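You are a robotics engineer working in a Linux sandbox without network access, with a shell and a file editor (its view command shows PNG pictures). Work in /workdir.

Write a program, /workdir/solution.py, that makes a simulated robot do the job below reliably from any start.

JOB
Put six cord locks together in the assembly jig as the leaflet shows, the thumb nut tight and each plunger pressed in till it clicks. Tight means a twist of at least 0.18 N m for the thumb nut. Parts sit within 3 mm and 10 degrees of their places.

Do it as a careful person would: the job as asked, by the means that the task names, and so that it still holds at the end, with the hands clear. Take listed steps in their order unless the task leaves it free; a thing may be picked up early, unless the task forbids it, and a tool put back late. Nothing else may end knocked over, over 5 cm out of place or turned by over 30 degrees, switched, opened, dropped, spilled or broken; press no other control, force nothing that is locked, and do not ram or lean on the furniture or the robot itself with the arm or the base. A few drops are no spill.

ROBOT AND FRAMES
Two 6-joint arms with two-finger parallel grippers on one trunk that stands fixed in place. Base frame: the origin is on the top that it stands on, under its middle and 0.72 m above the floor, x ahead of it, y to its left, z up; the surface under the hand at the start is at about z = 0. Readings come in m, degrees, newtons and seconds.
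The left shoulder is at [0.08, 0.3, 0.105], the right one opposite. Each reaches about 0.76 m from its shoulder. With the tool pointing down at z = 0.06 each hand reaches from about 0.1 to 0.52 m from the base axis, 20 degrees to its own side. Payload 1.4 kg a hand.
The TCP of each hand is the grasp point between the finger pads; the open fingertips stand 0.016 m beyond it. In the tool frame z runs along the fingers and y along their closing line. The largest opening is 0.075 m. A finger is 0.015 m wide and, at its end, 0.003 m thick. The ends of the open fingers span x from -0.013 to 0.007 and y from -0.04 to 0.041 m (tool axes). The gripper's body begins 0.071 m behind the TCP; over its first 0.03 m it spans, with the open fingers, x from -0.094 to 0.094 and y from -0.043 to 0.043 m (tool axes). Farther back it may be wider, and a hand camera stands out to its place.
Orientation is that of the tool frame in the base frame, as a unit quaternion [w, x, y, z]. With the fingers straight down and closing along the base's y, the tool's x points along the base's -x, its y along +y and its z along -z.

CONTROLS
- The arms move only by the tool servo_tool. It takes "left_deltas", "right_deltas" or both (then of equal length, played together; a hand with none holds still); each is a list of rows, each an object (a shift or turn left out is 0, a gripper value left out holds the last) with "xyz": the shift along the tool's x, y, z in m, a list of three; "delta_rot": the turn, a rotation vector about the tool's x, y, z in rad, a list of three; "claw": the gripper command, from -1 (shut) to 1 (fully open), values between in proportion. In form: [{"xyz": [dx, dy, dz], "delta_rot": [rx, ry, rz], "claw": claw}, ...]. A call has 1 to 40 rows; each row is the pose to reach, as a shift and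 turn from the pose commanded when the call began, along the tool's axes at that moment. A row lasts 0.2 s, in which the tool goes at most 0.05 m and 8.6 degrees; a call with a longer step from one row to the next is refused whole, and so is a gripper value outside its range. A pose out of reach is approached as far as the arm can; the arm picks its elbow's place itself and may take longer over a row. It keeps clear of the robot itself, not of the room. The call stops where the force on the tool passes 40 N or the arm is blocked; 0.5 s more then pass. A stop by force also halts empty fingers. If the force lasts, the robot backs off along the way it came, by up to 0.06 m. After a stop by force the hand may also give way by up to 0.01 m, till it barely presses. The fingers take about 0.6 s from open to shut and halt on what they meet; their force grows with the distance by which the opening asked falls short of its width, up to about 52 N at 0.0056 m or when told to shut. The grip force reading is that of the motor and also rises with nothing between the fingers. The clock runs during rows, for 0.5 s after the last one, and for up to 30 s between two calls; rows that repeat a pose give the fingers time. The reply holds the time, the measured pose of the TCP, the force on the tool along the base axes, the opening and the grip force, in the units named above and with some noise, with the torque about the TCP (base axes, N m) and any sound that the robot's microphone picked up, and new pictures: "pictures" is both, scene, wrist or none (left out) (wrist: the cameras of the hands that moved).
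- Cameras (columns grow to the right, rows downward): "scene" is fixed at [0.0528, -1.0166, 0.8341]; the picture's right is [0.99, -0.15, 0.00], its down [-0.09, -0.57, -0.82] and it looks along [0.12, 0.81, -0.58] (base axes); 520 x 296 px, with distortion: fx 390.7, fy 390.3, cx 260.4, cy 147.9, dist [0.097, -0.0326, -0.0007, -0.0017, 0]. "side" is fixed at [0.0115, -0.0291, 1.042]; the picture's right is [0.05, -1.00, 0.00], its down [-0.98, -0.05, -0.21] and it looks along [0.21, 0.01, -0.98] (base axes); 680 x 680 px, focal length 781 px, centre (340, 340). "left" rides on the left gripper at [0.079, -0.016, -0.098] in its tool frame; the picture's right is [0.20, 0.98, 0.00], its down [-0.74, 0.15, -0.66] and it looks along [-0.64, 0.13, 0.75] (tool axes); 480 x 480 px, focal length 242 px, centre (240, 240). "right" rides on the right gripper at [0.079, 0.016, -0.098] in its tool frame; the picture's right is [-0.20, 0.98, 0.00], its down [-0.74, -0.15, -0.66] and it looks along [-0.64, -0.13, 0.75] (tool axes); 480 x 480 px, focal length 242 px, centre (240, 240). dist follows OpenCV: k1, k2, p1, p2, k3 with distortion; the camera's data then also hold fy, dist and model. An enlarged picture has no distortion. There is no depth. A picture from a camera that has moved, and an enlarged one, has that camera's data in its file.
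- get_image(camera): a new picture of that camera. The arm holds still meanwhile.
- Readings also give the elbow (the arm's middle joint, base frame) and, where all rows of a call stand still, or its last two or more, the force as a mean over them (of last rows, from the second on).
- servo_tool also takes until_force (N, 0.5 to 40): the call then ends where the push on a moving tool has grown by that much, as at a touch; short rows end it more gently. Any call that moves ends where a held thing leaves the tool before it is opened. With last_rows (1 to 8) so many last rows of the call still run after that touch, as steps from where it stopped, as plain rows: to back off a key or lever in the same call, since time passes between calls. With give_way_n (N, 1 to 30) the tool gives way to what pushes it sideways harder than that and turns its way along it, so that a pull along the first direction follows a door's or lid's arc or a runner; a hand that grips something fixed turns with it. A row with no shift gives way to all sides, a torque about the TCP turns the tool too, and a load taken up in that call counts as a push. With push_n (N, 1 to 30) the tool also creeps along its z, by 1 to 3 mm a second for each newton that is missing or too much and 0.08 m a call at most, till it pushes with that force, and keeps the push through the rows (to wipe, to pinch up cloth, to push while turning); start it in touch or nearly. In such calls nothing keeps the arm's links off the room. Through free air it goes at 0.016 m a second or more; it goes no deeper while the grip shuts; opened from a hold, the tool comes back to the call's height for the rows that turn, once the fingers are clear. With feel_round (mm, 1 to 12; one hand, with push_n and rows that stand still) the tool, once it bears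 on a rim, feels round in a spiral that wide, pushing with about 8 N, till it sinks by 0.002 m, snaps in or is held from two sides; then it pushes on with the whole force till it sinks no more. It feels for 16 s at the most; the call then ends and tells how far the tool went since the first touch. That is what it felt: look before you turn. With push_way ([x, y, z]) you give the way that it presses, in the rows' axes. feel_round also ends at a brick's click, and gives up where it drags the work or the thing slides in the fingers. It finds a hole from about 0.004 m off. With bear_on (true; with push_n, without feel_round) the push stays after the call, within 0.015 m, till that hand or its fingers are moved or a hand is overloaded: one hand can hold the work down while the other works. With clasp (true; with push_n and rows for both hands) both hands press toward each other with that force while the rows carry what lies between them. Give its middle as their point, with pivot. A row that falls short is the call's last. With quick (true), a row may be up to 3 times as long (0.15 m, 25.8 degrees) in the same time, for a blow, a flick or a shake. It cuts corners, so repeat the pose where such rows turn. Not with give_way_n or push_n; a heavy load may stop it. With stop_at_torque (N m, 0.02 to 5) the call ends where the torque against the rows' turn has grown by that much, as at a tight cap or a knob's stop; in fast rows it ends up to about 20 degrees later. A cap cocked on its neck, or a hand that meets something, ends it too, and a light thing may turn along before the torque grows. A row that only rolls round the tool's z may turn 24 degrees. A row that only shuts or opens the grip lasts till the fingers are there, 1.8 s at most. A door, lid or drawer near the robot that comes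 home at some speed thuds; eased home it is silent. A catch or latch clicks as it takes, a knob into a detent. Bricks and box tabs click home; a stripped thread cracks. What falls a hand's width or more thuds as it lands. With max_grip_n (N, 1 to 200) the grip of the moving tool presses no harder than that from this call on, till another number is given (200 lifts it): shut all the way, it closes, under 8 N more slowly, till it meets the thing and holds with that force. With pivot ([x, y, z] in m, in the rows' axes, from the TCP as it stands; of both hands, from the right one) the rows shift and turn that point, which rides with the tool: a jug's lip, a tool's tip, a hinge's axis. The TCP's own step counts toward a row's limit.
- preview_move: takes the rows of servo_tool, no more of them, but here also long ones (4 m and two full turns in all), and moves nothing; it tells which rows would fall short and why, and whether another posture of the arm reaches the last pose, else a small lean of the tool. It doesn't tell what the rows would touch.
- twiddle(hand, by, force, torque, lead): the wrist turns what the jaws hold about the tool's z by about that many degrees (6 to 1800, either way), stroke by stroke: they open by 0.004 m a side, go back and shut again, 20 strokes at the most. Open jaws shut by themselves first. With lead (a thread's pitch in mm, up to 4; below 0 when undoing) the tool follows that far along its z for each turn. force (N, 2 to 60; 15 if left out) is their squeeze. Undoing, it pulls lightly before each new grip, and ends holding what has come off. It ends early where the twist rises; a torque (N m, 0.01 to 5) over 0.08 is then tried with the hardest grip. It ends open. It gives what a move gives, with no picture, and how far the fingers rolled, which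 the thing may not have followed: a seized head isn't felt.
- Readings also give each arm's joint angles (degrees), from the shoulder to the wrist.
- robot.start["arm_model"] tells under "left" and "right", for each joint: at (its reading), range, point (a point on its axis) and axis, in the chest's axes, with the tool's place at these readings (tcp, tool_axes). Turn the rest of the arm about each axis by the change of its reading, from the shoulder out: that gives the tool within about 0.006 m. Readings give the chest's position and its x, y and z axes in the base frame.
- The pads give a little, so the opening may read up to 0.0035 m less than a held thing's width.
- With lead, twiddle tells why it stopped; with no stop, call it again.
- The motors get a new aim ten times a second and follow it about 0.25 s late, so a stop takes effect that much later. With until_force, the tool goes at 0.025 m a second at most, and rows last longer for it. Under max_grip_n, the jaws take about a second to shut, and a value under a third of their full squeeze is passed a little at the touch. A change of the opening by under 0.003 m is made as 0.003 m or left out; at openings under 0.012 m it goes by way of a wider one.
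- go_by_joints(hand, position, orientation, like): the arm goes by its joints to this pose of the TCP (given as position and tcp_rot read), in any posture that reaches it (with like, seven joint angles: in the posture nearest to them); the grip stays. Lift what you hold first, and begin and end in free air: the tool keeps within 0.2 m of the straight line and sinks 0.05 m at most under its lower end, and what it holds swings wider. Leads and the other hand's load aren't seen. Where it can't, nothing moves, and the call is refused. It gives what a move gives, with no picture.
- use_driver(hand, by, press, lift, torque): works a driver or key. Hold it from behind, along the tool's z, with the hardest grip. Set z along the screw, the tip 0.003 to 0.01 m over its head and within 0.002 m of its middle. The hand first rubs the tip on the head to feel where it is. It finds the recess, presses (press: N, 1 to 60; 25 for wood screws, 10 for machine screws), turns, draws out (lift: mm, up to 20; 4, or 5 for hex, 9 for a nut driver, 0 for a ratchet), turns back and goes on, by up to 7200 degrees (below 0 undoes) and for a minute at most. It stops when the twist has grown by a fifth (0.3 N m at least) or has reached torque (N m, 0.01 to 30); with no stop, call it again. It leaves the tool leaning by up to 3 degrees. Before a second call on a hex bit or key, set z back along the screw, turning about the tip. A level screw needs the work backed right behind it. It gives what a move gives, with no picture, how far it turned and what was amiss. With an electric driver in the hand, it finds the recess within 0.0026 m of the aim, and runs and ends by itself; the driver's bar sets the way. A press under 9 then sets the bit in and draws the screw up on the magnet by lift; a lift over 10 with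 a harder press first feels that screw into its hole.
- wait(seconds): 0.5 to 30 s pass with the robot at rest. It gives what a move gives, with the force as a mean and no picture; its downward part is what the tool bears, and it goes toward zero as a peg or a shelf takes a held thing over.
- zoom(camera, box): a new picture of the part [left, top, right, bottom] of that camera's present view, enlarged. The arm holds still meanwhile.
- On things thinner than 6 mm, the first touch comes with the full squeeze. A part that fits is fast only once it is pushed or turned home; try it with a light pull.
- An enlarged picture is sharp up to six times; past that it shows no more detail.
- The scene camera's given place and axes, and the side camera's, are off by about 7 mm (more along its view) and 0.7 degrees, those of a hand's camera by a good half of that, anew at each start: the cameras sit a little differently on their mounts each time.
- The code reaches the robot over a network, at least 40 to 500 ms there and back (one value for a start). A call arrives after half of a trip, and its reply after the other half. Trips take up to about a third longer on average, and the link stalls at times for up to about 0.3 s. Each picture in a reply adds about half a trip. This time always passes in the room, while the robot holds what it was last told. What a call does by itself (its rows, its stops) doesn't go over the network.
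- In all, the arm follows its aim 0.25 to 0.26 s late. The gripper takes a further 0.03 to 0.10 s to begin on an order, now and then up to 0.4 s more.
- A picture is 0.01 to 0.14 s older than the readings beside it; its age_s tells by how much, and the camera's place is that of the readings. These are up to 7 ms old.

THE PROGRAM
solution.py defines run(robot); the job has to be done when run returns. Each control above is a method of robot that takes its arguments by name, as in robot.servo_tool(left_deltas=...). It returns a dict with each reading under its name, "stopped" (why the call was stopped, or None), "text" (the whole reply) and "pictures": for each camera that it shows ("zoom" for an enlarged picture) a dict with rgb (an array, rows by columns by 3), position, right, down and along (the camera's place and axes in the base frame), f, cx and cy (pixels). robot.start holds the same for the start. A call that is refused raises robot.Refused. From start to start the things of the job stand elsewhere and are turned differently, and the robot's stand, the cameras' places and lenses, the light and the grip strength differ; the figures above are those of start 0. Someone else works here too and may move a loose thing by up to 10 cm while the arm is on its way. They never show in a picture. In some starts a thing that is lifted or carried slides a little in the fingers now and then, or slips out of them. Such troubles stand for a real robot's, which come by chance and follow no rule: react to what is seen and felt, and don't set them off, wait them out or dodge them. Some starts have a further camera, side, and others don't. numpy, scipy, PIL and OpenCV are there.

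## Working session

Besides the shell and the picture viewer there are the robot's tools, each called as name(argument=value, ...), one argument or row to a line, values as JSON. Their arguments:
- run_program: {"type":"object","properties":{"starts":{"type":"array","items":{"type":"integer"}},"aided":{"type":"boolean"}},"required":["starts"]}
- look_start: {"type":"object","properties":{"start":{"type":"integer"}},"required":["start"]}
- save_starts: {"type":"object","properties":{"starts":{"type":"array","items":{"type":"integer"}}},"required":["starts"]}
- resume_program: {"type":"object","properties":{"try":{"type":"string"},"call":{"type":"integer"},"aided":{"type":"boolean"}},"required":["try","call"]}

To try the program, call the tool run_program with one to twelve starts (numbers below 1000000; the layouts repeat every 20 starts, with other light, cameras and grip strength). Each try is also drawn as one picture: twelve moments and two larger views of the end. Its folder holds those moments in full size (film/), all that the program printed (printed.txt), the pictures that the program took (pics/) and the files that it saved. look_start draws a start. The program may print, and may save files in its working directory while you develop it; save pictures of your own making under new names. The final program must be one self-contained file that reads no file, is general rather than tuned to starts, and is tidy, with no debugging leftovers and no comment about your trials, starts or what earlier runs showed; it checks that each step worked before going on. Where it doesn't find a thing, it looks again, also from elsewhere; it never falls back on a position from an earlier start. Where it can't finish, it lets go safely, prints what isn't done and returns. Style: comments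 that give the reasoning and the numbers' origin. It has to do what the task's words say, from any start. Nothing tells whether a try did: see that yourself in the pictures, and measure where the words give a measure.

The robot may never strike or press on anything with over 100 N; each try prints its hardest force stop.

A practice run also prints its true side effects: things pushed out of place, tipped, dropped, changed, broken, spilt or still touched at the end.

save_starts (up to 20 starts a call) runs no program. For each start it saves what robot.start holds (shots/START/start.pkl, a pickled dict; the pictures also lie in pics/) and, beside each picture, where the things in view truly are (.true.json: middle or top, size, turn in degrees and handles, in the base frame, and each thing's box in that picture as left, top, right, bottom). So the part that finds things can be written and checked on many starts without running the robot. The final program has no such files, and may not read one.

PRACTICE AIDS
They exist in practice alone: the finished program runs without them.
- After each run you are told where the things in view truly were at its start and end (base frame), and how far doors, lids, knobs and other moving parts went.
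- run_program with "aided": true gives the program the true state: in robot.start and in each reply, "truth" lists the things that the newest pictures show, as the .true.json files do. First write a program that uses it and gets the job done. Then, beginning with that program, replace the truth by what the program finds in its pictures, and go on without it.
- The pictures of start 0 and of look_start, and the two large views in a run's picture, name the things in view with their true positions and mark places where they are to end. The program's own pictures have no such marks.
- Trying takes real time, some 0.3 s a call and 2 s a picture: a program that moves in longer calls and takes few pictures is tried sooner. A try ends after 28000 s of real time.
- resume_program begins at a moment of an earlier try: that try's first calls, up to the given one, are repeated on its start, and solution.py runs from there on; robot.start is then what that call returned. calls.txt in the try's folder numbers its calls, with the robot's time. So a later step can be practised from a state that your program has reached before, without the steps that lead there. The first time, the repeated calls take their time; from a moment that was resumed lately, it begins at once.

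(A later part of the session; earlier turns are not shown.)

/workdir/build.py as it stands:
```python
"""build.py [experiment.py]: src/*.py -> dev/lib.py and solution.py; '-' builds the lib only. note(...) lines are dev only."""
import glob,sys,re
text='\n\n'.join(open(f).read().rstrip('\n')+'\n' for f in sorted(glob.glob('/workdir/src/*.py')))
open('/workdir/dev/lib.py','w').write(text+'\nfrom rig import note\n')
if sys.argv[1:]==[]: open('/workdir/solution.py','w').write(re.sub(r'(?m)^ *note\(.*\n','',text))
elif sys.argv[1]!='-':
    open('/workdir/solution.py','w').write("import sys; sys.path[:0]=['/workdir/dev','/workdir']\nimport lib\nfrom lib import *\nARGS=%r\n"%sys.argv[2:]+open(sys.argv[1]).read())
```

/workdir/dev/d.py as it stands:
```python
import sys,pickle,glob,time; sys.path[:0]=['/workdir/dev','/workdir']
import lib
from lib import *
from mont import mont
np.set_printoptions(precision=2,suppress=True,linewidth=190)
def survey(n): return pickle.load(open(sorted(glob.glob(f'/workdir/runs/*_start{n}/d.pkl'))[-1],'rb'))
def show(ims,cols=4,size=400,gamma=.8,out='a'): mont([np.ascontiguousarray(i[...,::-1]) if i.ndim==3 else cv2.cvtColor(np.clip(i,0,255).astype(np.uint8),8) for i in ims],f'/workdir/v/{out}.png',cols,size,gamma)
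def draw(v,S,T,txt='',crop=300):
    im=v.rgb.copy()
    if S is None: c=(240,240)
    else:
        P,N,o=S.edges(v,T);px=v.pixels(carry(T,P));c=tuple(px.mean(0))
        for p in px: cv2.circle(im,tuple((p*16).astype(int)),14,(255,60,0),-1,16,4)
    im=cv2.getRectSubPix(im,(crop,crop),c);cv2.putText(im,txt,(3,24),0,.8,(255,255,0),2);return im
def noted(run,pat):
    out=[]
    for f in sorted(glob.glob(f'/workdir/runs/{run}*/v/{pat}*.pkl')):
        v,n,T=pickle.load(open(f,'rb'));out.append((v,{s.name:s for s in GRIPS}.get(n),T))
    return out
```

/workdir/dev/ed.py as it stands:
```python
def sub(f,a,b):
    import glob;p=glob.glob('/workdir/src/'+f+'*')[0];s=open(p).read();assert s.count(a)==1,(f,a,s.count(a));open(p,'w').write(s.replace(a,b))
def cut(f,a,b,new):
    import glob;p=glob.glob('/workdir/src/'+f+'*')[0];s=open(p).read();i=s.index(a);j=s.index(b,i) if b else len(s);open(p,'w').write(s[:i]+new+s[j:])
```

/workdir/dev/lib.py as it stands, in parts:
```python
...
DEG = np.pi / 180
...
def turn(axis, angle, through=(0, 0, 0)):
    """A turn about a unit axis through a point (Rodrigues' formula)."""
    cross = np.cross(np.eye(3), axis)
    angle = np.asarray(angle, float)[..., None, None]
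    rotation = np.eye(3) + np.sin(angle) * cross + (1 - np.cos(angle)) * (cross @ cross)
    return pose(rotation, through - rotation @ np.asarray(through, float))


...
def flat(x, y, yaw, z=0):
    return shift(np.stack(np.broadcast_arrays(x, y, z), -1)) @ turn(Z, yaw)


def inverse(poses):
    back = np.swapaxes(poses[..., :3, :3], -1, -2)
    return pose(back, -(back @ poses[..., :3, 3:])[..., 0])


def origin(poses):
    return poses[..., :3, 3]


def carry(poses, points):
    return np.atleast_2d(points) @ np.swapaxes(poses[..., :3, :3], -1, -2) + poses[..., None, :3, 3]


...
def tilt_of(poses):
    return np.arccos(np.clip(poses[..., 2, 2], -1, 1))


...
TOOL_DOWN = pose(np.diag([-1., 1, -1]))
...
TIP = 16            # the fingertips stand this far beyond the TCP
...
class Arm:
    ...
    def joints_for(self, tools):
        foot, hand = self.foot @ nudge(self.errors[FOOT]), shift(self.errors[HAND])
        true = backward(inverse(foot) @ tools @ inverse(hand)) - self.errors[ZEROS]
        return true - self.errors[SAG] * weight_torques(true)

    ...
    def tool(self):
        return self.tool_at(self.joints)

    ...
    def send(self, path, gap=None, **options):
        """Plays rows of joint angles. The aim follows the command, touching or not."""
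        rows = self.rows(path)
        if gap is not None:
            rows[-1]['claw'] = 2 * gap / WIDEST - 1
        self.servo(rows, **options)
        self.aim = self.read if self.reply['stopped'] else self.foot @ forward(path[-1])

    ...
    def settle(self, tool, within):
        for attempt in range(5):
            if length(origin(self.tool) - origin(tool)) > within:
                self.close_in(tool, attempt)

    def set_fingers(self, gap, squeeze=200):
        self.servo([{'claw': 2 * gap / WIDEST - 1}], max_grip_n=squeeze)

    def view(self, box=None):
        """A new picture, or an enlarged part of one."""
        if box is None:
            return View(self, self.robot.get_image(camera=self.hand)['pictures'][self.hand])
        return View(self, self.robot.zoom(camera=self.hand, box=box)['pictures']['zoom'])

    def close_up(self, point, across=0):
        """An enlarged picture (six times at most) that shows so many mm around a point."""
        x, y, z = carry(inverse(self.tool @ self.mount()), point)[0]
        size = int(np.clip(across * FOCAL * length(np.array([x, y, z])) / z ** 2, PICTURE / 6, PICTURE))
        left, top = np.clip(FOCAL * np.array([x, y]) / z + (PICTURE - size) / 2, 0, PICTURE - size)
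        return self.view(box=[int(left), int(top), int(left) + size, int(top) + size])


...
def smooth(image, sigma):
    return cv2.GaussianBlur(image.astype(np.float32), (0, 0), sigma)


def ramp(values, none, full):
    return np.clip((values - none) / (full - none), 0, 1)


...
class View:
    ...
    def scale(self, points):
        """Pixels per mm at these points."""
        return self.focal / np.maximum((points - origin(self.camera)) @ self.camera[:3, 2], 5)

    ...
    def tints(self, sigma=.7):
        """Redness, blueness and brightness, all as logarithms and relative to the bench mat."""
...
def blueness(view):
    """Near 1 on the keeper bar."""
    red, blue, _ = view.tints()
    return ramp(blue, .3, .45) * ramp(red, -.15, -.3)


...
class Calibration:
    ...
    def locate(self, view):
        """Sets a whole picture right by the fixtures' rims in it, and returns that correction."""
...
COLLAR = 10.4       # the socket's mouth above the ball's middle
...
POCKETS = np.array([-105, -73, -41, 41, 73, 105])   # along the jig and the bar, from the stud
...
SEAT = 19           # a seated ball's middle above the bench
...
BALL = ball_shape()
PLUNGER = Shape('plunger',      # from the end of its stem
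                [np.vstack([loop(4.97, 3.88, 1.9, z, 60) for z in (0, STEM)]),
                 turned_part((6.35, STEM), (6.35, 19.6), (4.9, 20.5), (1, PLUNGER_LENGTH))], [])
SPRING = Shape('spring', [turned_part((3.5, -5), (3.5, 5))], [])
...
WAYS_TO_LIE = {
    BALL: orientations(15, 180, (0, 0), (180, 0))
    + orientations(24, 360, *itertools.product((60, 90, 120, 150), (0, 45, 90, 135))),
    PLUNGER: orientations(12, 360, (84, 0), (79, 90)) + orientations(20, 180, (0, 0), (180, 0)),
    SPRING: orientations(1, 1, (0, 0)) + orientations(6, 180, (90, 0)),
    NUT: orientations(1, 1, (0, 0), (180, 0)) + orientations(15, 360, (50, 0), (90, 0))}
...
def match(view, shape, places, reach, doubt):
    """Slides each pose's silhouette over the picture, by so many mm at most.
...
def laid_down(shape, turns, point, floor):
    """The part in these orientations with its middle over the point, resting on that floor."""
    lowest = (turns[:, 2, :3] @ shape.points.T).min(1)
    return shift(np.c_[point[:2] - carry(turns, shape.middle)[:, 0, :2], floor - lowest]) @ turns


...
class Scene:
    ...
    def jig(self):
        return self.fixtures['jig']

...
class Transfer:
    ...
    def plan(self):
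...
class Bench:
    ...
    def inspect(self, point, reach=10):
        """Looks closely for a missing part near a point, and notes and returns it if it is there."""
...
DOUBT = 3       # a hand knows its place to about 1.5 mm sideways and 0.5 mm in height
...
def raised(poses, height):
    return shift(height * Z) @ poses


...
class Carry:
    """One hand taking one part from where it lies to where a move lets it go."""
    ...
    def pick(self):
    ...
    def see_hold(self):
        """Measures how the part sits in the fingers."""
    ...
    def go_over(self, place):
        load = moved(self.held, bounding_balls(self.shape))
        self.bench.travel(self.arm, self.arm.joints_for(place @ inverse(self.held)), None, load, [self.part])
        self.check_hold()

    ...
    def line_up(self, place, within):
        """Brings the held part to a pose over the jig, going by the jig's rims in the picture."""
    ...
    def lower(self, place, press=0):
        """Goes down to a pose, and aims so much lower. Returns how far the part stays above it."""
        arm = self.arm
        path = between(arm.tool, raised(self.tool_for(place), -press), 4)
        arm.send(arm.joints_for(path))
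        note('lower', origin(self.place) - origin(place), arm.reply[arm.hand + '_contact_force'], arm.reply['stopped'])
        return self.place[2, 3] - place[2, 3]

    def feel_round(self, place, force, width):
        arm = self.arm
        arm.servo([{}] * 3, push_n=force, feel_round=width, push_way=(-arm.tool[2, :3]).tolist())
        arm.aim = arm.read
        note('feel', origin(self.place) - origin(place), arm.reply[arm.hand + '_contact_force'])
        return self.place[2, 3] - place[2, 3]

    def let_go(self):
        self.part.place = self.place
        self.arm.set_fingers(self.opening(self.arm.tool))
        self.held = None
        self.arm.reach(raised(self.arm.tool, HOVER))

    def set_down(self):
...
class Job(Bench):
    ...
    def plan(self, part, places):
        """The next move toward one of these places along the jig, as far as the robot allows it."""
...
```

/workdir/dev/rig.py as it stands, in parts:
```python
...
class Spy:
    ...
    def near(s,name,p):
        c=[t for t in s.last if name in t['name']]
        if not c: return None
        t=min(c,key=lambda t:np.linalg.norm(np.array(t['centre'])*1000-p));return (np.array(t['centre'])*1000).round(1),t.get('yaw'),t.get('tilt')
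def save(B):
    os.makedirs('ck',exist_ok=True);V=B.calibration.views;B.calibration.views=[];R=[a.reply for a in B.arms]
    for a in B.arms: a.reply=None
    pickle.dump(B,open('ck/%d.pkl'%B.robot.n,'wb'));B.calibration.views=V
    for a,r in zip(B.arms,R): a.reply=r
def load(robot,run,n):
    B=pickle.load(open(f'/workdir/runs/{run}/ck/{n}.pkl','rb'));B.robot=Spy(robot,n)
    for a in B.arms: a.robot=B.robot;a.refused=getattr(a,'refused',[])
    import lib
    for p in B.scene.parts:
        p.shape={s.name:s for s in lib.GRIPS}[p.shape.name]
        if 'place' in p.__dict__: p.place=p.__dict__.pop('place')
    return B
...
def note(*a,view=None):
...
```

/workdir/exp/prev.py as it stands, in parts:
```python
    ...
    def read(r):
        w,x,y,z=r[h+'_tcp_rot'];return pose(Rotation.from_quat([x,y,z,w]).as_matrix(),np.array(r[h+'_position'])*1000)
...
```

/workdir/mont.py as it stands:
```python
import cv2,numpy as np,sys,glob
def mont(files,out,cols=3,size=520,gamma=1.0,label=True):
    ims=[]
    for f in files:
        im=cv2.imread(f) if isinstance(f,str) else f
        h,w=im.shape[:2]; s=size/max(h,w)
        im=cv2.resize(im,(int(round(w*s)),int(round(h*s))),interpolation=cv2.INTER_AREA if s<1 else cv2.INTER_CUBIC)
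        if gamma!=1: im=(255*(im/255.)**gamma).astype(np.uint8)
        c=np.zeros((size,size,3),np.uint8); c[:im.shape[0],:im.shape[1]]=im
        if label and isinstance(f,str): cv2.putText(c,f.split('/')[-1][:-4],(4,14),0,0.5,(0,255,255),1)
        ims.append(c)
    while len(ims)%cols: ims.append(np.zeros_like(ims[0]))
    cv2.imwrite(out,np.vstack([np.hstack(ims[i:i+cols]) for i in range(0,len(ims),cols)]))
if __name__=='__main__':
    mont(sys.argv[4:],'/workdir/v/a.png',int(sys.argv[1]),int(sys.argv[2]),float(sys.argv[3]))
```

View /workdir/start0/pics/000_side.png

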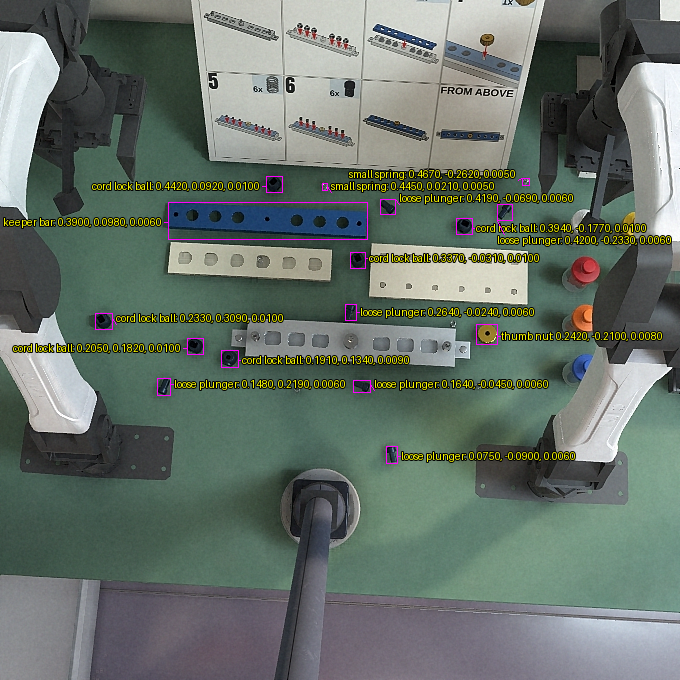

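```bash
cd /workdir; ls runs/023_start120/ck runs/024_start120/ck; ls runs/024_start120; tail -5 runs/024_start120/replies.txt | cut -c1-900
```

```text
runs/023_start120/ck:
481.pkl
533.pkl
568.pkl
599.pkl
601.pkl
603.pkl
605.pkl

runs/024_start120/ck:
704.pkl
calls.txt
ck
film
film.png
log.txt
pics
printed.txt
replies.txt
solution.py
v
700 get_image {'camera': 'right'} || taken
701 servo_tool {'right_deltas': (1, {'xyz': [-0.00020184582512496263, 5.109904990700897e-05, 4.188453308667306e-05], 'delta_rot': [-9.680017677542547e-07, 6.90329847913367e-05, 0.03490582836560792]})} || clock: 961.8 | left_position: [0.2692, 0.3276, 0.195] | left_tcp_rot: [0.174, -0.066, 0.982, 0.014] | left_contact_force: [-1.7, -1.5, -1.0] | left_wrist_torque: [0.01, 0.0, 0.0] | left_finger_gap: 0.0478 | left_gripper_force: 0.0 | left_joint angles: [-7.2, -19.7, 0.0, 104.4, 75.1, 90.4, 0.4] | left_elbow: [-0.0079, 0.2911, 0.354] | right_position: [0.2236, -0.0239, 0.0557] | right_tcp_rot: [-0.008, 0.735, -0.678, 0.003] | right_contact_force: [-2.3, -6.6, 1.0] | right_wrist_torque: [0.04, -0.01, 0.32] | right_finger_gap: 0.0248 | right_gripper_force: 24.6 | right_joint angles: [63.7, 19.7, 0.0, 97.2, 62.3, 90.7, -30.8] | right_elbow: [0.108, -0.2019, 0.3539] | right joints allow a turn
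702 get_image {'camera': 'right'} || taken
703 servo_tool {'right_deltas': (1, {'claw': -0.040000000000000036}), 'max_grip_n': 200} || clock: 963.4 | left_position: [0.2692, 0.3276, 0.195] | left_tcp_rot: [0.174, -0.066, 0.982, 0.014] | left_contact_force: [-0.8, -1.1, -1.8] | left_mean force: [-1.08, 0.04, -1.59] | left_wrist_torque: [0.0, 0.0, -0.03] | left_finger_gap: 0.0478 | left_gripper_force: 0.0 | left_joint angles: [-7.2, -19.7, 0.0, 104.4, 75.1, 90.4, 0.4] | left_elbow: [-0.0079, 0.2911, 0.354] | right_position: [0.2232, -0.0237, 0.0557] | right_tcp_rot: [-0.008, 0.735, -0.677, 0.003] | right_contact_force: [-0.5, 0.1, 0.2] | right_mean force: [0.14, 0.33, 0.17] | right_wrist_torque: [-0.01, -0.03, 0.0] | right_finger_gap: 0.0359 | right_gripper_force: 0.1 | right_joint angles: [63.8, 19.7, 0.0, 97.2, 62.3, 90.7, -30.9] | right_elbow: [0.108, -0.2019, 0.3539] | right joints allow a turn about the tool's z of: [150.0, -9
704 servo_tool {'right_deltas': (3, {'xyz': [4.505187565092683e-05, -0.0005073515166648975, -0.025001936903356187], 'delta_rot': [-0.00014527254602937864, 0.0002528044021675073, -3.089445982751283e-06]})} || clock: 964.6 | left_position: [0.2692, 0.3276, 0.195] | left_tcp_rot: [0.174, -0.066, 0.982, 0.014] | left_contact_force: [-0.7, -0.6, -1.3] | left_wrist_torque: [0.01, 0.0, -0.02] | left_finger_gap: 0.0478 | left_gripper_force: 0.1 | left_joint angles: [-7.2, -19.7, 0.0, 104.4, 75.1, 90.4, 0.4] | left_elbow: [-0.0079, 0.2911, 0.354] | right_position: [0.2234, -0.0239, 0.0808] | right_tcp_rot: [-0.009, 0.726, -0.688, 0.007] | right_contact_force: [0.9, -0.7, -2.4] | right_wrist_torque: [0.04, 0.04, 0.01] | right_finger_gap: 0.0359 | right_gripper_force: 0.1 | right_joint angles: [63.8, 18.9, 0.0, 92.6, 67.8, 91.0, -29.3] | right_elbow: [0.107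, -0.2049, 0.355] | right joints allow a t
```

```bash
cd /workdir && tail -n +5 runs/024_start120/solution.py; cat runs/024_start120/log.txt | tail -40 | cut -c1-200; tail -3 runs/024_start120/replies.txt | cut -c800-1400
```

```text
from rig import *
def fetch(B,p,ys):
    for _ in range(4):
        m=B.plan(p,ys);C=Carry(B,p,m);C.pick()
        if m.last: return C,m,p
        C.set_down();B.scene.parts.remove(p);p=B.inspect(p.middle)
def extra(a): return [l for l in a.reply['text'].split('\n') if not re.match(r'(left|right)_|chest|clock',l)]
def run(robot):
    B=load(robot,'023_start120',568);S=B.scene;R=B.robot;t0=time.time()
    try:
      C,m,p=fetch(B,[p for p in S.parts if p.shape is NUT][0],[0])
      C.go_over(raised(m.release,15));C.see_hold();C.line_up(raised(m.release,5),.5);C.lower(raised(m.release,-5),3);a=C.arm
      z=C.place[2,3];grip=(a.tool@TIPP)[2,3]-z
      for k in range(18):
        a.set_fingers(36)
        T=S.jig@flat(0,0,np.arange(270,-91,-7.5)*DEG,z+grip+TIP)@TOOL_DOWN;J=a.joints_for(T);ok=joint_room(J)>8*DEG;J=J[ok]
        i=np.argmin(abs(J[:,5]-a.joints[5]));a.aim=a.read;a.follow(J[i::-1]);a.reach(T[ok][0]);a.set_fingers(0,8)
        for piece in np.array_split(J[1:],2):
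            a.send(piece,stop_at_torque=.12);note('tw',k,origin(a.tool)-origin(T[0]),a.reply[a.hand+'_wrist_torque'][2],a.reply['stopped'])
            if a.reply['stopped']: break
        a.view();note('nut',R.near('nut',p.middle));z=max(z-len(J)*7.5/360,30)
        if a.reply['stopped']: break
      a.set_fingers(36);a.aim=a.read;i=np.argmin(abs(J[:,5]-a.joints[5]));a.follow(J[i::-1]);a.follow(J[1:8]);a.reach(T[ok][7]);a.set_fingers(0,25)
      for k in range(14):
        a.send(np.linspace(J[7],J[11],16)[k+1][None]);tq=a.reply[a.hand+'_wrist_torque'][2];a.view();note('tight',a.joints[5]/DEG,tq,R.near('nut',p.middle)[1],extra(a))
        if abs(tq)>.4: break
      a.set_fingers(36);a.aim=a.read;a.reach(raised(a.tool,25));p.place=S.jig@shift(30*Z);p.fitted=True;save(B)
    finally: print(''.join(l for l in open('log.txt') if l.split()[1] in ('tight','lower')))
TIPP=shift(TIP*Z)
604 tw 2 [0.24 0.81 0.14] 0.11 None
605 tw 2 [ 0.62  0.53 -0.46] 0.10 None
606 nut (array([220., -27.,  42.]), 145.0, 0)
612 tw 3 [0.15 0.24 0.62] 0.07 None
613 tw 3 [0.1  0.41 0.22] 0.05 None
614 nut (array([220., -28.,  41.]), -76.0, 0)
620 tw 4 [ 0.45  0.51 -0.25] 0.11 None
621 tw 4 [ 1.12 -0.17 -0.83] 0.08 None
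622 nut (array([220., -27.,  41.]), 61.0, 0)
628 tw 5 [ 0.45  1.   -0.3 ] 0.06 None
629 tw 5 [ 0.93 -0.27 -0.91] 0.10 None
630 nut (array([220., -27.,  40.]), -157.0, 0)
636 tw 6 [ 0.15  0.41 -0.02] 0.11 None
637 tw 6 [ 0.72  0.01 -0.44] 0.08 None
638 nut (array([220., -28.,  39.]), -19.0, 0)
644 tw 7 [ 0.97  1.21 -0.14] 0.10 None
645 tw 7 [ 1.02 -0.1  -0.11] 0.05 None
646 nut (array([220., -28.,  39.]), 114.0, 0)
652 tw 8 [0.77 0.69 0.41] 0.07 None
653 tw 8 [ 1.53 -0.09 -0.17] 0.07 None
654 nut (array([220., -27.,  38.]), -105.0, 0)
660 tw 9 [ 0.48 -0.17  0.07] 0.05 None
661 tw 9 [ 0.64  0.14 -0.24] 0.13 None
662 nut (array([220., -27.,  38.]), 95.0, 0)
668 tw 10 [-0.89 -0.03  0.12] 0.00 stopped in row 3 (right hand): the torque grew by the amount asked; the commanded pose is now the measured one
669 nut (array([220., -27.,  38.]), 93.0, 0)
676 tight 54.09 0.13 93.00 ["right joints allow a turn about the tool's z of: [180.0, -60.0]"]
678 tight 52.09 0.08 93.00 ["right joints allow a turn about the tool's z of: [180.0, -60.0]"]
680 tight 50.02 0.10 93.00 ["right joints allow a turn about the tool's z of: [180.0, -70.0]"]
682 tight 47.93 0.10 93.00 ["right joints allow a turn about the tool's z of: [170.0, -70.0]"]
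684 tight 46.57 0.12 93.00 ["right joints allow a turn about the tool's z of: [170.0, -70.0]"]
686 tight 44.89 0.13 93.00 ["right joints allow a turn about the tool's z of: [170.0, -70.0]"]
688 tight 43.53 0.14 92.00 ["right joints allow a turn about the tool's z of: [170.0, -70.0]"]
690 tight 41.88 0.21 92.00 ["right joints allow a turn about the tool's z of: [170.0, -70.0]"]
692 tight 39.95 0.19 90.00 ["right joints allow a turn about the tool's z of: [160.0, -80.0]"]
694 tight 38.30 0.26 89.00 ["right joints allow a turn about the tool's z of: [160.0, -80.0]"]
696 tight 36.68 0.29 89.00 ["right joints allow a turn about the tool's z of: [160.0, -80.0]"]
698 tight 34.54 0.26 89.00 ["right joints allow a turn about the tool's z of: [160.0, -80.0]"]
700 tight 32.96 0.24 88.00 ["right joints allow a turn about the tool's z of: [160.0, -90.0]"]
702 tight 30.93 0.32 88.00 ["right joints allow a turn about the tool's z of: [150.0, -90.0]"]

| right_elbow: [0.108, -0.2019, 0.3539] | right joints allow a turn about the tool's z of: [150.0, -90.0] | chest position: [0.0001, -0.0, 0.105] | chest axes: [[1.0, 0.0, 0.0], [0.0, 1.0, 0.0], [0.0, 0.0, 1.0]]
, 18.9, 0.0, 92.6, 67.8, 91.0, -29.3] | right_elbow: [0.107, -0.2049, 0.355] | right joints allow a turn about the tool's z of: [150.0, -90.0] | chest position: [0.0001, -0.0, 0.105] | chest axes: [[1.0, 0.0, 0.0], [0.0, 1.0, 0.0], [0.0, 0.0, 1.0]]
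```

```bash
cd /workdir && cat > /tmp/e.py <<'EOF'
import sys; sys.path.insert(0,'dev')
from ed import sub,cut
s=open('dev/rig.py').read()
s=s.replace("    import lib\n    for p in B.scene.parts:","    r=robot.start if 'left_position' in robot.start else B.robot.wait(seconds=.5)\n    for a in B.arms:\n        old=a.read;a.note(r)\n        if abs(old-a.read).max()>1: print('DIVERGED',a.hand,(old-a.read)[:3,3]);a.aim=a.read\n    import lib\n    for p in B.scene.parts:")
open('dev/rig.py','w').write(s)
EOF
python3 /tmp/e.py
cat > exp/e2.py <<'EOF'
from rig import *
def fetch(B,p,ys):
    for _ in range(4):
        m=B.plan(p,ys);C=Carry(B,p,m);C.pick()
        if m.last: return C,m,p
        C.set_down();B.scene.parts.remove(p);p=B.inspect(p.middle)
def extra(a): return [l for l in a.reply['text'].split('\n') if not re.match(r'(left|right)[_ ]|chest|clock',l)]
def look_in(B,C,y,name):
    a=C.arm;c=B.calibration.locate(a.view());P=B.scene.jig@flat(0,y,90*DEG,SEAT);v=a.close_up(carry(P,COLLAR*Z)[0],40);v.camera=c@v.camera
    note('after',B.robot.near(name,origin(P)),view=(v,BALL,P))
def run(robot):
    B=load(robot,'023_start120',568);S=B.scene;R=B.robot;t0=time.time()
    try:
      for p,y in zip(sorted([p for p in S.parts if p.shape is SPRING],key=lambda p:p.middle[1]),POCKETS):
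        C,m,p=fetch(B,p,[y]);C.go_over(raised(m.release,20));C.see_hold();C.line_up(raised(m.release,7),.4);C.lower(m.release);C.let_go();look_in(B,C,y,'spring');p.fitted=True;p.place=raised(p.place,-10);save(B)
      for p,y in zip(sorted([p for p in S.parts if p.shape is PLUNGER],key=lambda p:p.middle[1]),POCKETS):
        C,m,p=fetch(B,p,[y]);a=C.arm;C.go_over(raised(m.release,20));C.see_hold();C.line_up(raised(m.release,8.5),.4)
        if C.lower(m.release)>3: C.feel_round(m.release,8,2)
        note('x',extra(a));C.let_go();look_in(B,C,y,'plunger');p.fitted=True;save(B)
        a.set_fingers(0,20);T=inverse(C.offset)@S.jig@flat(0,y,-90*DEG*a.side,TIP)@TOOL_DOWN;a.settle(raised(T,50),.8)
        for z in (42,38,35,32,29,26):
            a.send(a.joints_for(raised(T,z))[None]);note('press',z,origin(a.tool)-origin(T),a.reply[a.hand+'_contact_force'],extra(a))
            if 'click' in a.reply['text']: break
        a.send(a.joints_for(raised(T,52))[None],30);a.aim=a.read;look_in(B,C,y,'plunger');save(B)
    finally: print(time.time()-t0)
EOF
python3 build.py exp/e2.py
```

```text
(no output)
```

resume_program(
  try="023_start120",
  call=568,
  aided=true,
)

```text
start 120: the program crashed; ended at 867 s after 143 calls; force stops 0; side effects: coil is still touched; picture: runs/026_start120/film.png
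truly, at the start (base frame, m): keeper bar middle [0.39, 0.098, 0.006], turned -90.0 degrees; cord lock ball middle [0.442, 0.092, 0.01], turned -42.0 degrees; small spring middle [0.445, 0.021, 0.005], turned -56.0 degrees; cord lock ball middle [0.205, 0.182, 0.01], turned 73.0 degrees; small spring middle [0.33, 0.102, 0.01], turned -83.0 degrees; cord lock ball middle [0.233, 0.309, 0.01], turned 35.0 degrees; small spring middle [0.467, -0.262, 0.005], turned -94.0 degrees; cord lock ball middle [0.191, 0.134, 0.009], turned 77.0 degrees; small spring middle [0.154, 0.041, 0.005], turned -142.0 degrees; cord lock ball middle [0.337, -0.031, 0.01], turned -153.0 degrees; small spring middle [0.172, -0.201, 0.005], turned -19.0 degrees; cord lock ball middle [0.394, -0.177, 0.01], turned -115.0 degrees; small spring middle [0.255, -0.165, 0.005], turned 121.0 degrees; thumb nut middle [0.242, -0.21, 0.008], turned 103.0 degrees; loose plunger middle [0.148, 0.219, 0.006], turned -16.0 degrees; loose plunger middle [0.264, -0.024, 0.006], turned 167.0 degrees
truly, at the end (base frame, m): keeper bar middle [0.22, -0.027, 0.024], turned -90.0 degrees; cord lock ball middle [0.22, -0.1, 0.019], turned -90.0 degrees; small spring middle [0.22, 0.015, 0.05], turned -26.0 degrees; cord lock ball middle [0.22, 0.078, 0.019], turned 91.0 degrees; small spring middle [0.33, 0.102, 0.01], turned -83.0 degrees; cord lock ball middle [0.22, 0.046, 0.019], turned -89.0 degrees; small spring middle [0.221, -0.133, 0.016], turned 107.0 degrees; cord lock ball middle [0.22, 0.014, 0.019], turned 91.0 degrees; small spring middle [0.154, 0.041, 0.005], turned -142.0 degrees; cord lock ball middle [0.22, -0.068, 0.019], turned -92.0 degrees; small spring middle [0.22, -0.101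, 0.016], turned 51.0 degrees; cord lock ball middle [0.22, -0.132, 0.019], turned -92.0 degrees; small spring middle [0.22, -0.068, 0.016], turned -105.0 degrees; thumb nut middle [0.242, -0.21, 0.008], turned 103.0 degrees; loose plunger middle [0.264, -0.024, 0.006], turned 167.0 degrees; loose plunger middle [0.419, -0.069, 0.006], turned 51.0 degrees
109.97325682640076
Traceback (most recent call last):
  File "solution.py", line 19, in run
    C,m,p=fetch(B,p,[y]);C.go_over(raised(m.release,20));C.see_hold();C.line_up(raised(m.release,7),.4);C.lower(m.release);C.let_go();look_in(B,C,y,'spring');p.fitted=True;p.place=raised(p.place,-10);save(B)
                                                         ~~~~~~~~~~^^
  File "/workdir/dev/lib.py", line 1631, in see_hold
    raise Trouble(f'the {self.shape.name} has slid in the fingers')
lib.Trouble: the spring has slid in the fingers
```

```bash
cd /workdir && cut -c1-150 runs/026_start120/log.txt; python3 mont.py 6 260 .8 runs/026_start120/v/*hold.jpg runs/026_start120/v/*after.jpg
```

```text
568 move spring [ 464.98 -260.77    5.  ] 18.85 right False [0. 0. 1.]
573 track 0.85 0.70 [-0.97  1.45 -0.26]
575 track 0.85 0.70 [-0.25  0.67 -0.08]
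577 down [-0.06  0.11 -0.42]
580 hold 6.20 0.59 [ 0. -0.  0.] [ 0.  8. -0.]
584 hold 6.20 0.50 [-0.09  0.28  0.04] [ 0. -0.  0.]
596 move spring [121.93 120.07   5.  ] 5.61 right True [0. 0. 1.]
599 track 0.84 0.70 [-1.52  0.45 -0.09]
601 track 0.89 0.70 [0. 0. 0.]
603 track 0.88 0.70 [0. 0. 0.]
605 down [ 0.33 -0.28 -0.12]
608 hold 6.20 0.58 [-2.71 -0.25 -0.21] [ 0. -0.  0.]
611 hold 6.20 0.50 [-0.33 -0.07 -0.03] [-0.  0.  0.]
612 line [-1.4   0.45 15.59] [-0.63  0.33 -0.2 ]
614 line [-0.09 -1.98  1.2 ] [-0.   -0.12  0.11]
616 line [ 0.24 -1.2   0.2 ] [ 0.01 -0.12 -0.11]
618 line [ 0.14 -1.2   0.17] [ 0.01 -0.13 -0.11]
620 line [ 0.76 -0.11 -0.99] [ 0.03 -0.17  0.02]
622 line [ 0.91  0.59 -0.11] [ 0.18 -0.35  0.05]
624 line [ 0.15  1.16 -0.4 ] [0.02 0.19 0.05]
626 line [ 0.18  1.3  -0.37] [-0.01  0.18  0.04]
628 lower [-0.89 -0.04  0.14] [2.4, 2.3, 0.6] None
632 after (array([ 221., -133.,   16.]), 107.0, 0)
632 move spring [ 169.7  -199.75    5.  ] 5.96 right True [0. 0. 1.]
636 track 0.76 0.70 [-0.38  0.31 -0.02]
639 track 0.73 0.70 [0.36 0.02 0.02]
643 down [ 0.07  0.33 -0.48]
647 hold 6.20 0.53 [0.33 0.07 0.03] [ 0. -0.  0.]
650 hold 6.20 0.54 [ 0. -0.  0.] [-0. -8.  0.]
651 line [ 0.27 -0.87 13.63] [ 7.75 -0.15 -0.14]
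653 line [0.25 1.73 0.71] [ 0.25 -0.08  0.38]
655 line [-0.87  0.42 -0.24] [-0.06  0.16  0.15]
657 line [-0.5   0.29 -0.12] [-0.03  0.13  0.11]
659 line [-0.21  0.41 -0.15] [-0.13  0.06  0.13]
661 line [-0.03 -0.09 -0.18] [-0.15  0.24 -0.04]
662 lower [-0.67 -0.35  0.08] [-0.5, 0.9, 0.5] None
666 after (array([ 220., -101.,   16.]), 51.0, 0)
666 move spring [ 251.97 -162.39    5.  ] 8.76 right True [0. 0. 1.]
669 track 0.69 0.70 [0.78 0.17 0.05]
671 track 0.70 0.70 [ 0.08 -1.35  0.02]
673 track 0.68 0.70 [0.42 0.25 0.02]
678 down [-0.49  0.29 -0.26]
681 hold 6.20 0.71 [ 1.38 -0.02  0.1 ] [ 0. -0.  0.]
684 hold 6.20 0.66 [-0. -0.  0.] [-0. -8.  0.]
685 line [-0.5  -1.24 13.9 ] [7.9  0.06 0.16]
687 line [ 0.32  0.5  -0.74] [0.1  0.08 0.24]
689 line [ 0.03  0.45 -0.56] [0.19 0.04 0.13]
691 line [ 0.03  0.33 -0.53] [0.19 0.05 0.13]
692 lower [-0.12 -0.14  0.92] [0.5, 0.7, 1.3] None
696 after (array([220., -68.,  16.]), -105.0, 0)
696 move spring [440.18  20.97   5.  ] 7.14 left True [0. 0. 1.]
700 track 0.92 0.70 [ 0.49  0.56 -0.05]
706 down [-0.32 -0.01  0.34]
709 hold 6.20 0.69 [-0.26  0.34 -0.03] [ 0.  0. -0.]
711 hold 6.20 0.07 [-3.67 -3.17 -0.26] [-0. -0.  0.]
```

View /workdir/v/a.png

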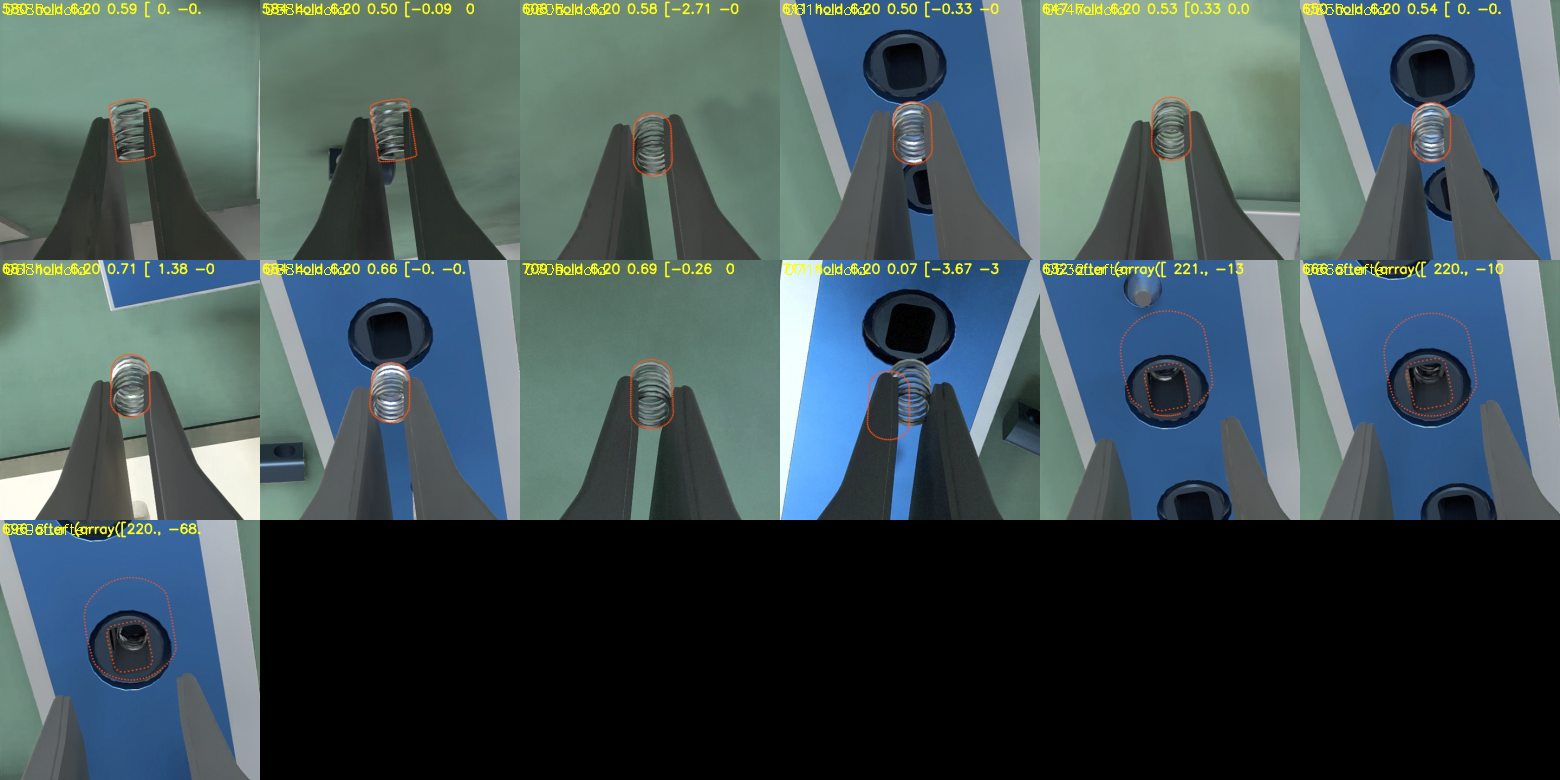

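```bash
cd /workdir && cat > /tmp/t.py <<'EOF'
import sys; sys.path.insert(0,'dev')
from d import *
ims=[]
for v,S,T in noted('026','*hold')[3:]:
    red,blue,light=v.tints(1.5);sc=v.scale(origin(T))
    sharp = v.tints(.12 * sc)[2];fine = sharp - smooth(sharp, .3 * sc)
    ims+=[v.rgb,255*ramp(smooth(np.minimum(abs(fine), .06), .22 * sc), .015, .03),255*ramp(smooth(red - blue / 3, .3 * sc), .02, .08)]
show(ims,9,170)
EOF
python3 /tmp/t.py
```

```text
(no output)
```

View /workdir/v/a.png

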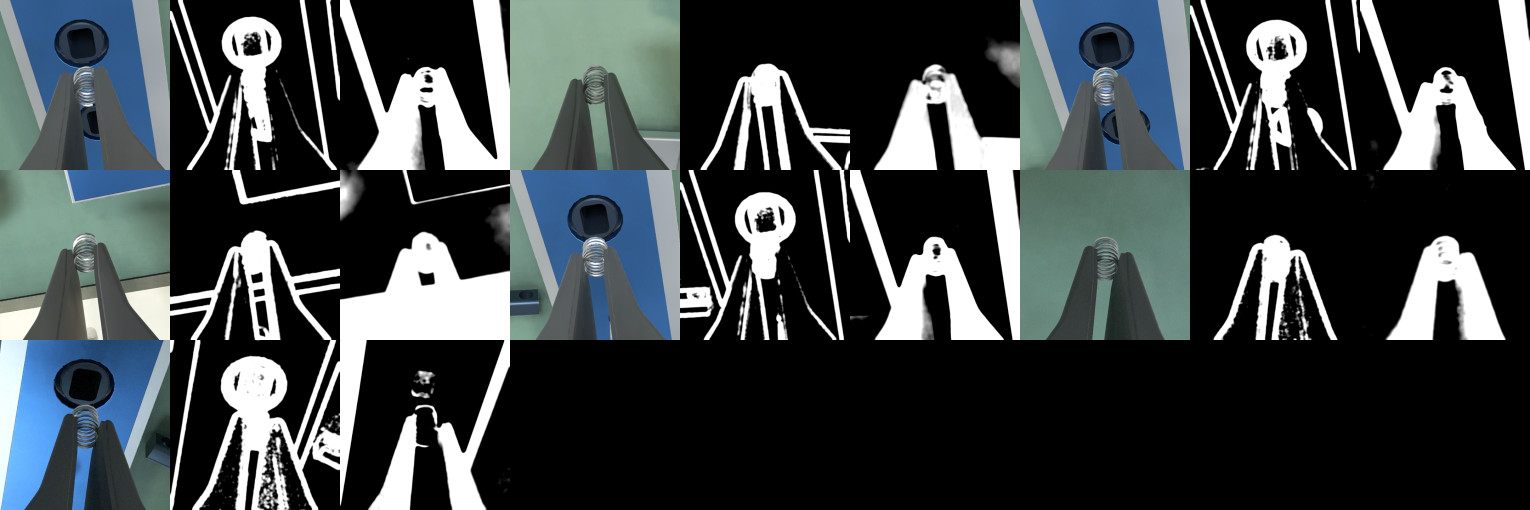

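```bash
cd /workdir && cat > /tmp/e.py <<'EOF'
import sys; sys.path.insert(0,'dev')
from ed import sub,cut
sub('h_',"""        body = (ramp(smooth(np.minimum(abs(fine), .06), .22 * scale), .015, .03) * (1 - body)
                * ramp(smooth(red - blue / 3, .3 * scale), .02, .08))
""","""        grey = ramp(smooth(red - blue / 3, .3 * scale), .02, .08)
        over_bar = ramp(smooth(blueness(view), 2 * scale), .05, .2) * ramp(smooth(light, .3 * scale), -1, -.6)
        body = (ramp(smooth(np.minimum(abs(fine), .06), .22 * scale), .015, .03) * (1 - body)
                * np.maximum(grey, over_bar))
""")
sub('l_',"""            leans = turn(view.tool[:3, 1], np.array([0, -8, 8, -16, 16, -26, 26]) * DEG, origin(place))
            share, place = match(view, SPRING, leans @ place, 4, DOUBT)[0]
""","""            # A small lean hardly shows, so another one than before has to match clearly better.
            leans = turn(view.tool[:3, 1], np.array([0, -8, 8, -16, 16, -26, 26]) * DEG, origin(place))
            share, place = max(match(view, SPRING, leans @ place, 4, DOUBT),
                               key=lambda found: found[0] - .25 * tilt_of(inverse(place) @ found[1]))
""")
EOF
python3 /tmp/e.py; python3 build.py -; cat > /tmp/t.py <<'EOF'
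import sys; sys.path.insert(0,'dev')
from d import *
for v,S,T in noted('026','*hold'):
    L=turn(v.tool[:3, 1], np.array([0, -8, 8, -16, 16, -26, 26]) * DEG, origin(T))@T
    print([round(match(v,SPRING,[l],6,3)[0][0],2) for l in L], origin(match(v,SPRING,[T],6,3)[0][1])-origin(T))
for v,S,T in noted('026','*after'):
    p=origin(T);print(match(v,SPRING,laid_down(SPRING,np.array(WAYS_TO_LIE[SPRING]),p,30),14,30)[0][0])
EOF
python3 /tmp/t.py
sed -i "s/load(robot,'023_start120',568)/load(robot,'026_start120',696)/; s/if p.shape is SPRING\],key=lambda p:p.middle\[1\]),POCKETS)/if p.shape is SPRING and not p.fitted],key=lambda p:p.middle[1]),POCKETS[3:])/" exp/e2.py; python3 build.py exp/e2.py
```

```text
[0.59, 0.58, 0.57, 0.56, 0.56, 0.54, 0.53] [0. 0. 0.]
[0.5, 0.49, 0.48, 0.48, 0.47, 0.46, 0.43] [0. 0. 0.]
[0.58, 0.54, 0.56, 0.49, 0.53, 0.39, 0.5] [0. 0. 0.]
[0.49, 0.44, 0.48, 0.4, 0.47, 0.32, 0.45] [-0.07 -0.33 -0.03]
[0.53, 0.52, 0.48, 0.44, 0.44, 0.38, 0.41] [0. 0. 0.]
[0.51, 0.46, 0.54, 0.44, 0.53, 0.36, 0.49] [0. 0. 0.]
[0.71, 0.68, 0.68, 0.59, 0.64, 0.52, 0.6] [0. 0. 0.]
[0.59, 0.55, 0.62, 0.52, 0.61, 0.45, 0.58] [0. 0. 0.]
[0.69, 0.66, 0.66, 0.58, 0.63, 0.47, 0.59] [0. 0. 0.]
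[0.55, 0.52, 0.53, 0.47, 0.51, 0.41, 0.48] [ 3.24  3.36 -0.21]
0.1812942922115326
0.31257057189941406
0.33549630641937256
```

resume_program(
  try="026_start120",
  call=696,
  aided=true,
)

```text
start 120: the program crashed; ended at 1064 s after 231 calls; force stops 0; side effects: none; picture: runs/027_start120/film.png
truly, at the start (base frame, m): keeper bar middle [0.39, 0.098, 0.006], turned -90.0 degrees; cord lock ball middle [0.442, 0.092, 0.01], turned -42.0 degrees; small spring middle [0.445, 0.021, 0.005], turned -56.0 degrees; cord lock ball middle [0.205, 0.182, 0.01], turned 73.0 degrees; small spring middle [0.33, 0.102, 0.01], turned -83.0 degrees; cord lock ball middle [0.233, 0.309, 0.01], turned 35.0 degrees; small spring middle [0.467, -0.262, 0.005], turned -94.0 degrees; cord lock ball middle [0.191, 0.134, 0.009], turned 77.0 degrees; small spring middle [0.154, 0.041, 0.005], turned -142.0 degrees; cord lock ball middle [0.337, -0.031, 0.01], turned -153.0 degrees; small spring middle [0.172, -0.201, 0.005], turned -19.0 degrees; cord lock ball middle [0.394, -0.177, 0.01], turned -115.0 degrees; small spring middle [0.255, -0.165, 0.005], turned 121.0 degrees; thumb nut middle [0.242, -0.21, 0.008], turned 103.0 degrees; loose plunger middle [0.148, 0.219, 0.006], turned -16.0 degrees; loose plunger middle [0.264, -0.024, 0.006], turned 167.0 degrees
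truly, at the end (base frame, m): keeper bar middle [0.22, -0.028, 0.024], turned -90.0 degrees; cord lock ball middle [0.22, -0.101, 0.019], turned -90.0 degrees; small spring middle [0.22, 0.014, 0.016], turned 1.0 degrees; cord lock ball middle [0.22, 0.077, 0.019], turned 91.0 degrees; small spring middle [0.219, 0.077, 0.016], turned -39.0 degrees; cord lock ball middle [0.22, 0.045, 0.019], turned -89.0 degrees; small spring middle [0.22, -0.135, 0.016], turned 112.0 degrees; cord lock ball middle [0.22, 0.013, 0.019], turned 91.0 degrees; small spring middle [0.22, 0.047, 0.016], turned -140.0 degrees; cord lock ball middle [0.22, -0.069, 0.019], turned -92.0 degrees; small spring middle [0.22, -0.102, 0.016], turned 51.0 degrees; cord lock ball middle [0.22, -0.133, 0.019], turned -88.0 degrees; small spring middle [0.22, -0.068, 0.016], turned -105.0 degrees; thumb nut middle [0.242, -0.21, 0.008], turned 103.0 degrees; loose plunger middle [0.264, -0.024, 0.006], turned 167.0 degrees; loose plunger middle [0.419, -0.069, 0.006], turned 51.0 degrees
181.19583916664124
Traceback (most recent call last):
  File "solution.py", line 21, in run
    C,m,p=fetch(B,p,[y]);a=C.arm;C.go_over(raised(m.release,20));C.see_hold();C.line_up(raised(m.release,8.5),.4)
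          ~~~~~^^^^^^^^^
  File "solution.py", line 10, in fetch
    C.set_down();B.scene.parts.remove(p);p=B.inspect(p.middle)
    ~~~~~~~~~~^^
  File "/workdir/dev/lib.py", line 1683, in set_down
    self.go_over(raised(tool @ self.held, HOVER))
    ~~~~~~~~~~~~^^^^^^^^^^^^^^^^^^^^^^^^^^^^^^^^^
  File "/workdir/dev/lib.py", line 1640, in go_over
    self.bench.travel(self.arm, self.arm.joints_for(place @ inverse(self.held)), None, load, [self.part])
    ~~~~~~~~~~~~~~~~~^^^^^^^^^^^^^^^^^^^^^^^^^^^^^^^^^^^^^^^^^^^^^^^^^^^^^^^^^^^^^^^^^^^^^^^^^^^^^^^^^^^^
  File "/workdir/dev/lib.py", line 1440, in travel
    arm.follow(plan_way(self.scene, self.scene.solids(without), arm, joints, arm.gap, load), gap)
    ~~~~~~~~~~^^^^^^^^^^^^^^^^^^^^^^^^^^^^^^^^^^^^^^^^^^^^^^^^^^^^^^^^^^^^^^^^^^^^^^^^^^^^^^^^^^^
  File "/workdir/dev/lib.py", line 322, in follow
    raise Trouble(f"the {self.hand} arm didn't arrive: {self.reply['stopped']}")
lib.Trouble: the left arm didn't arrive: stopped in row 11 (left hand): the held thing left the tool; the commanded pose is now the measured one
```

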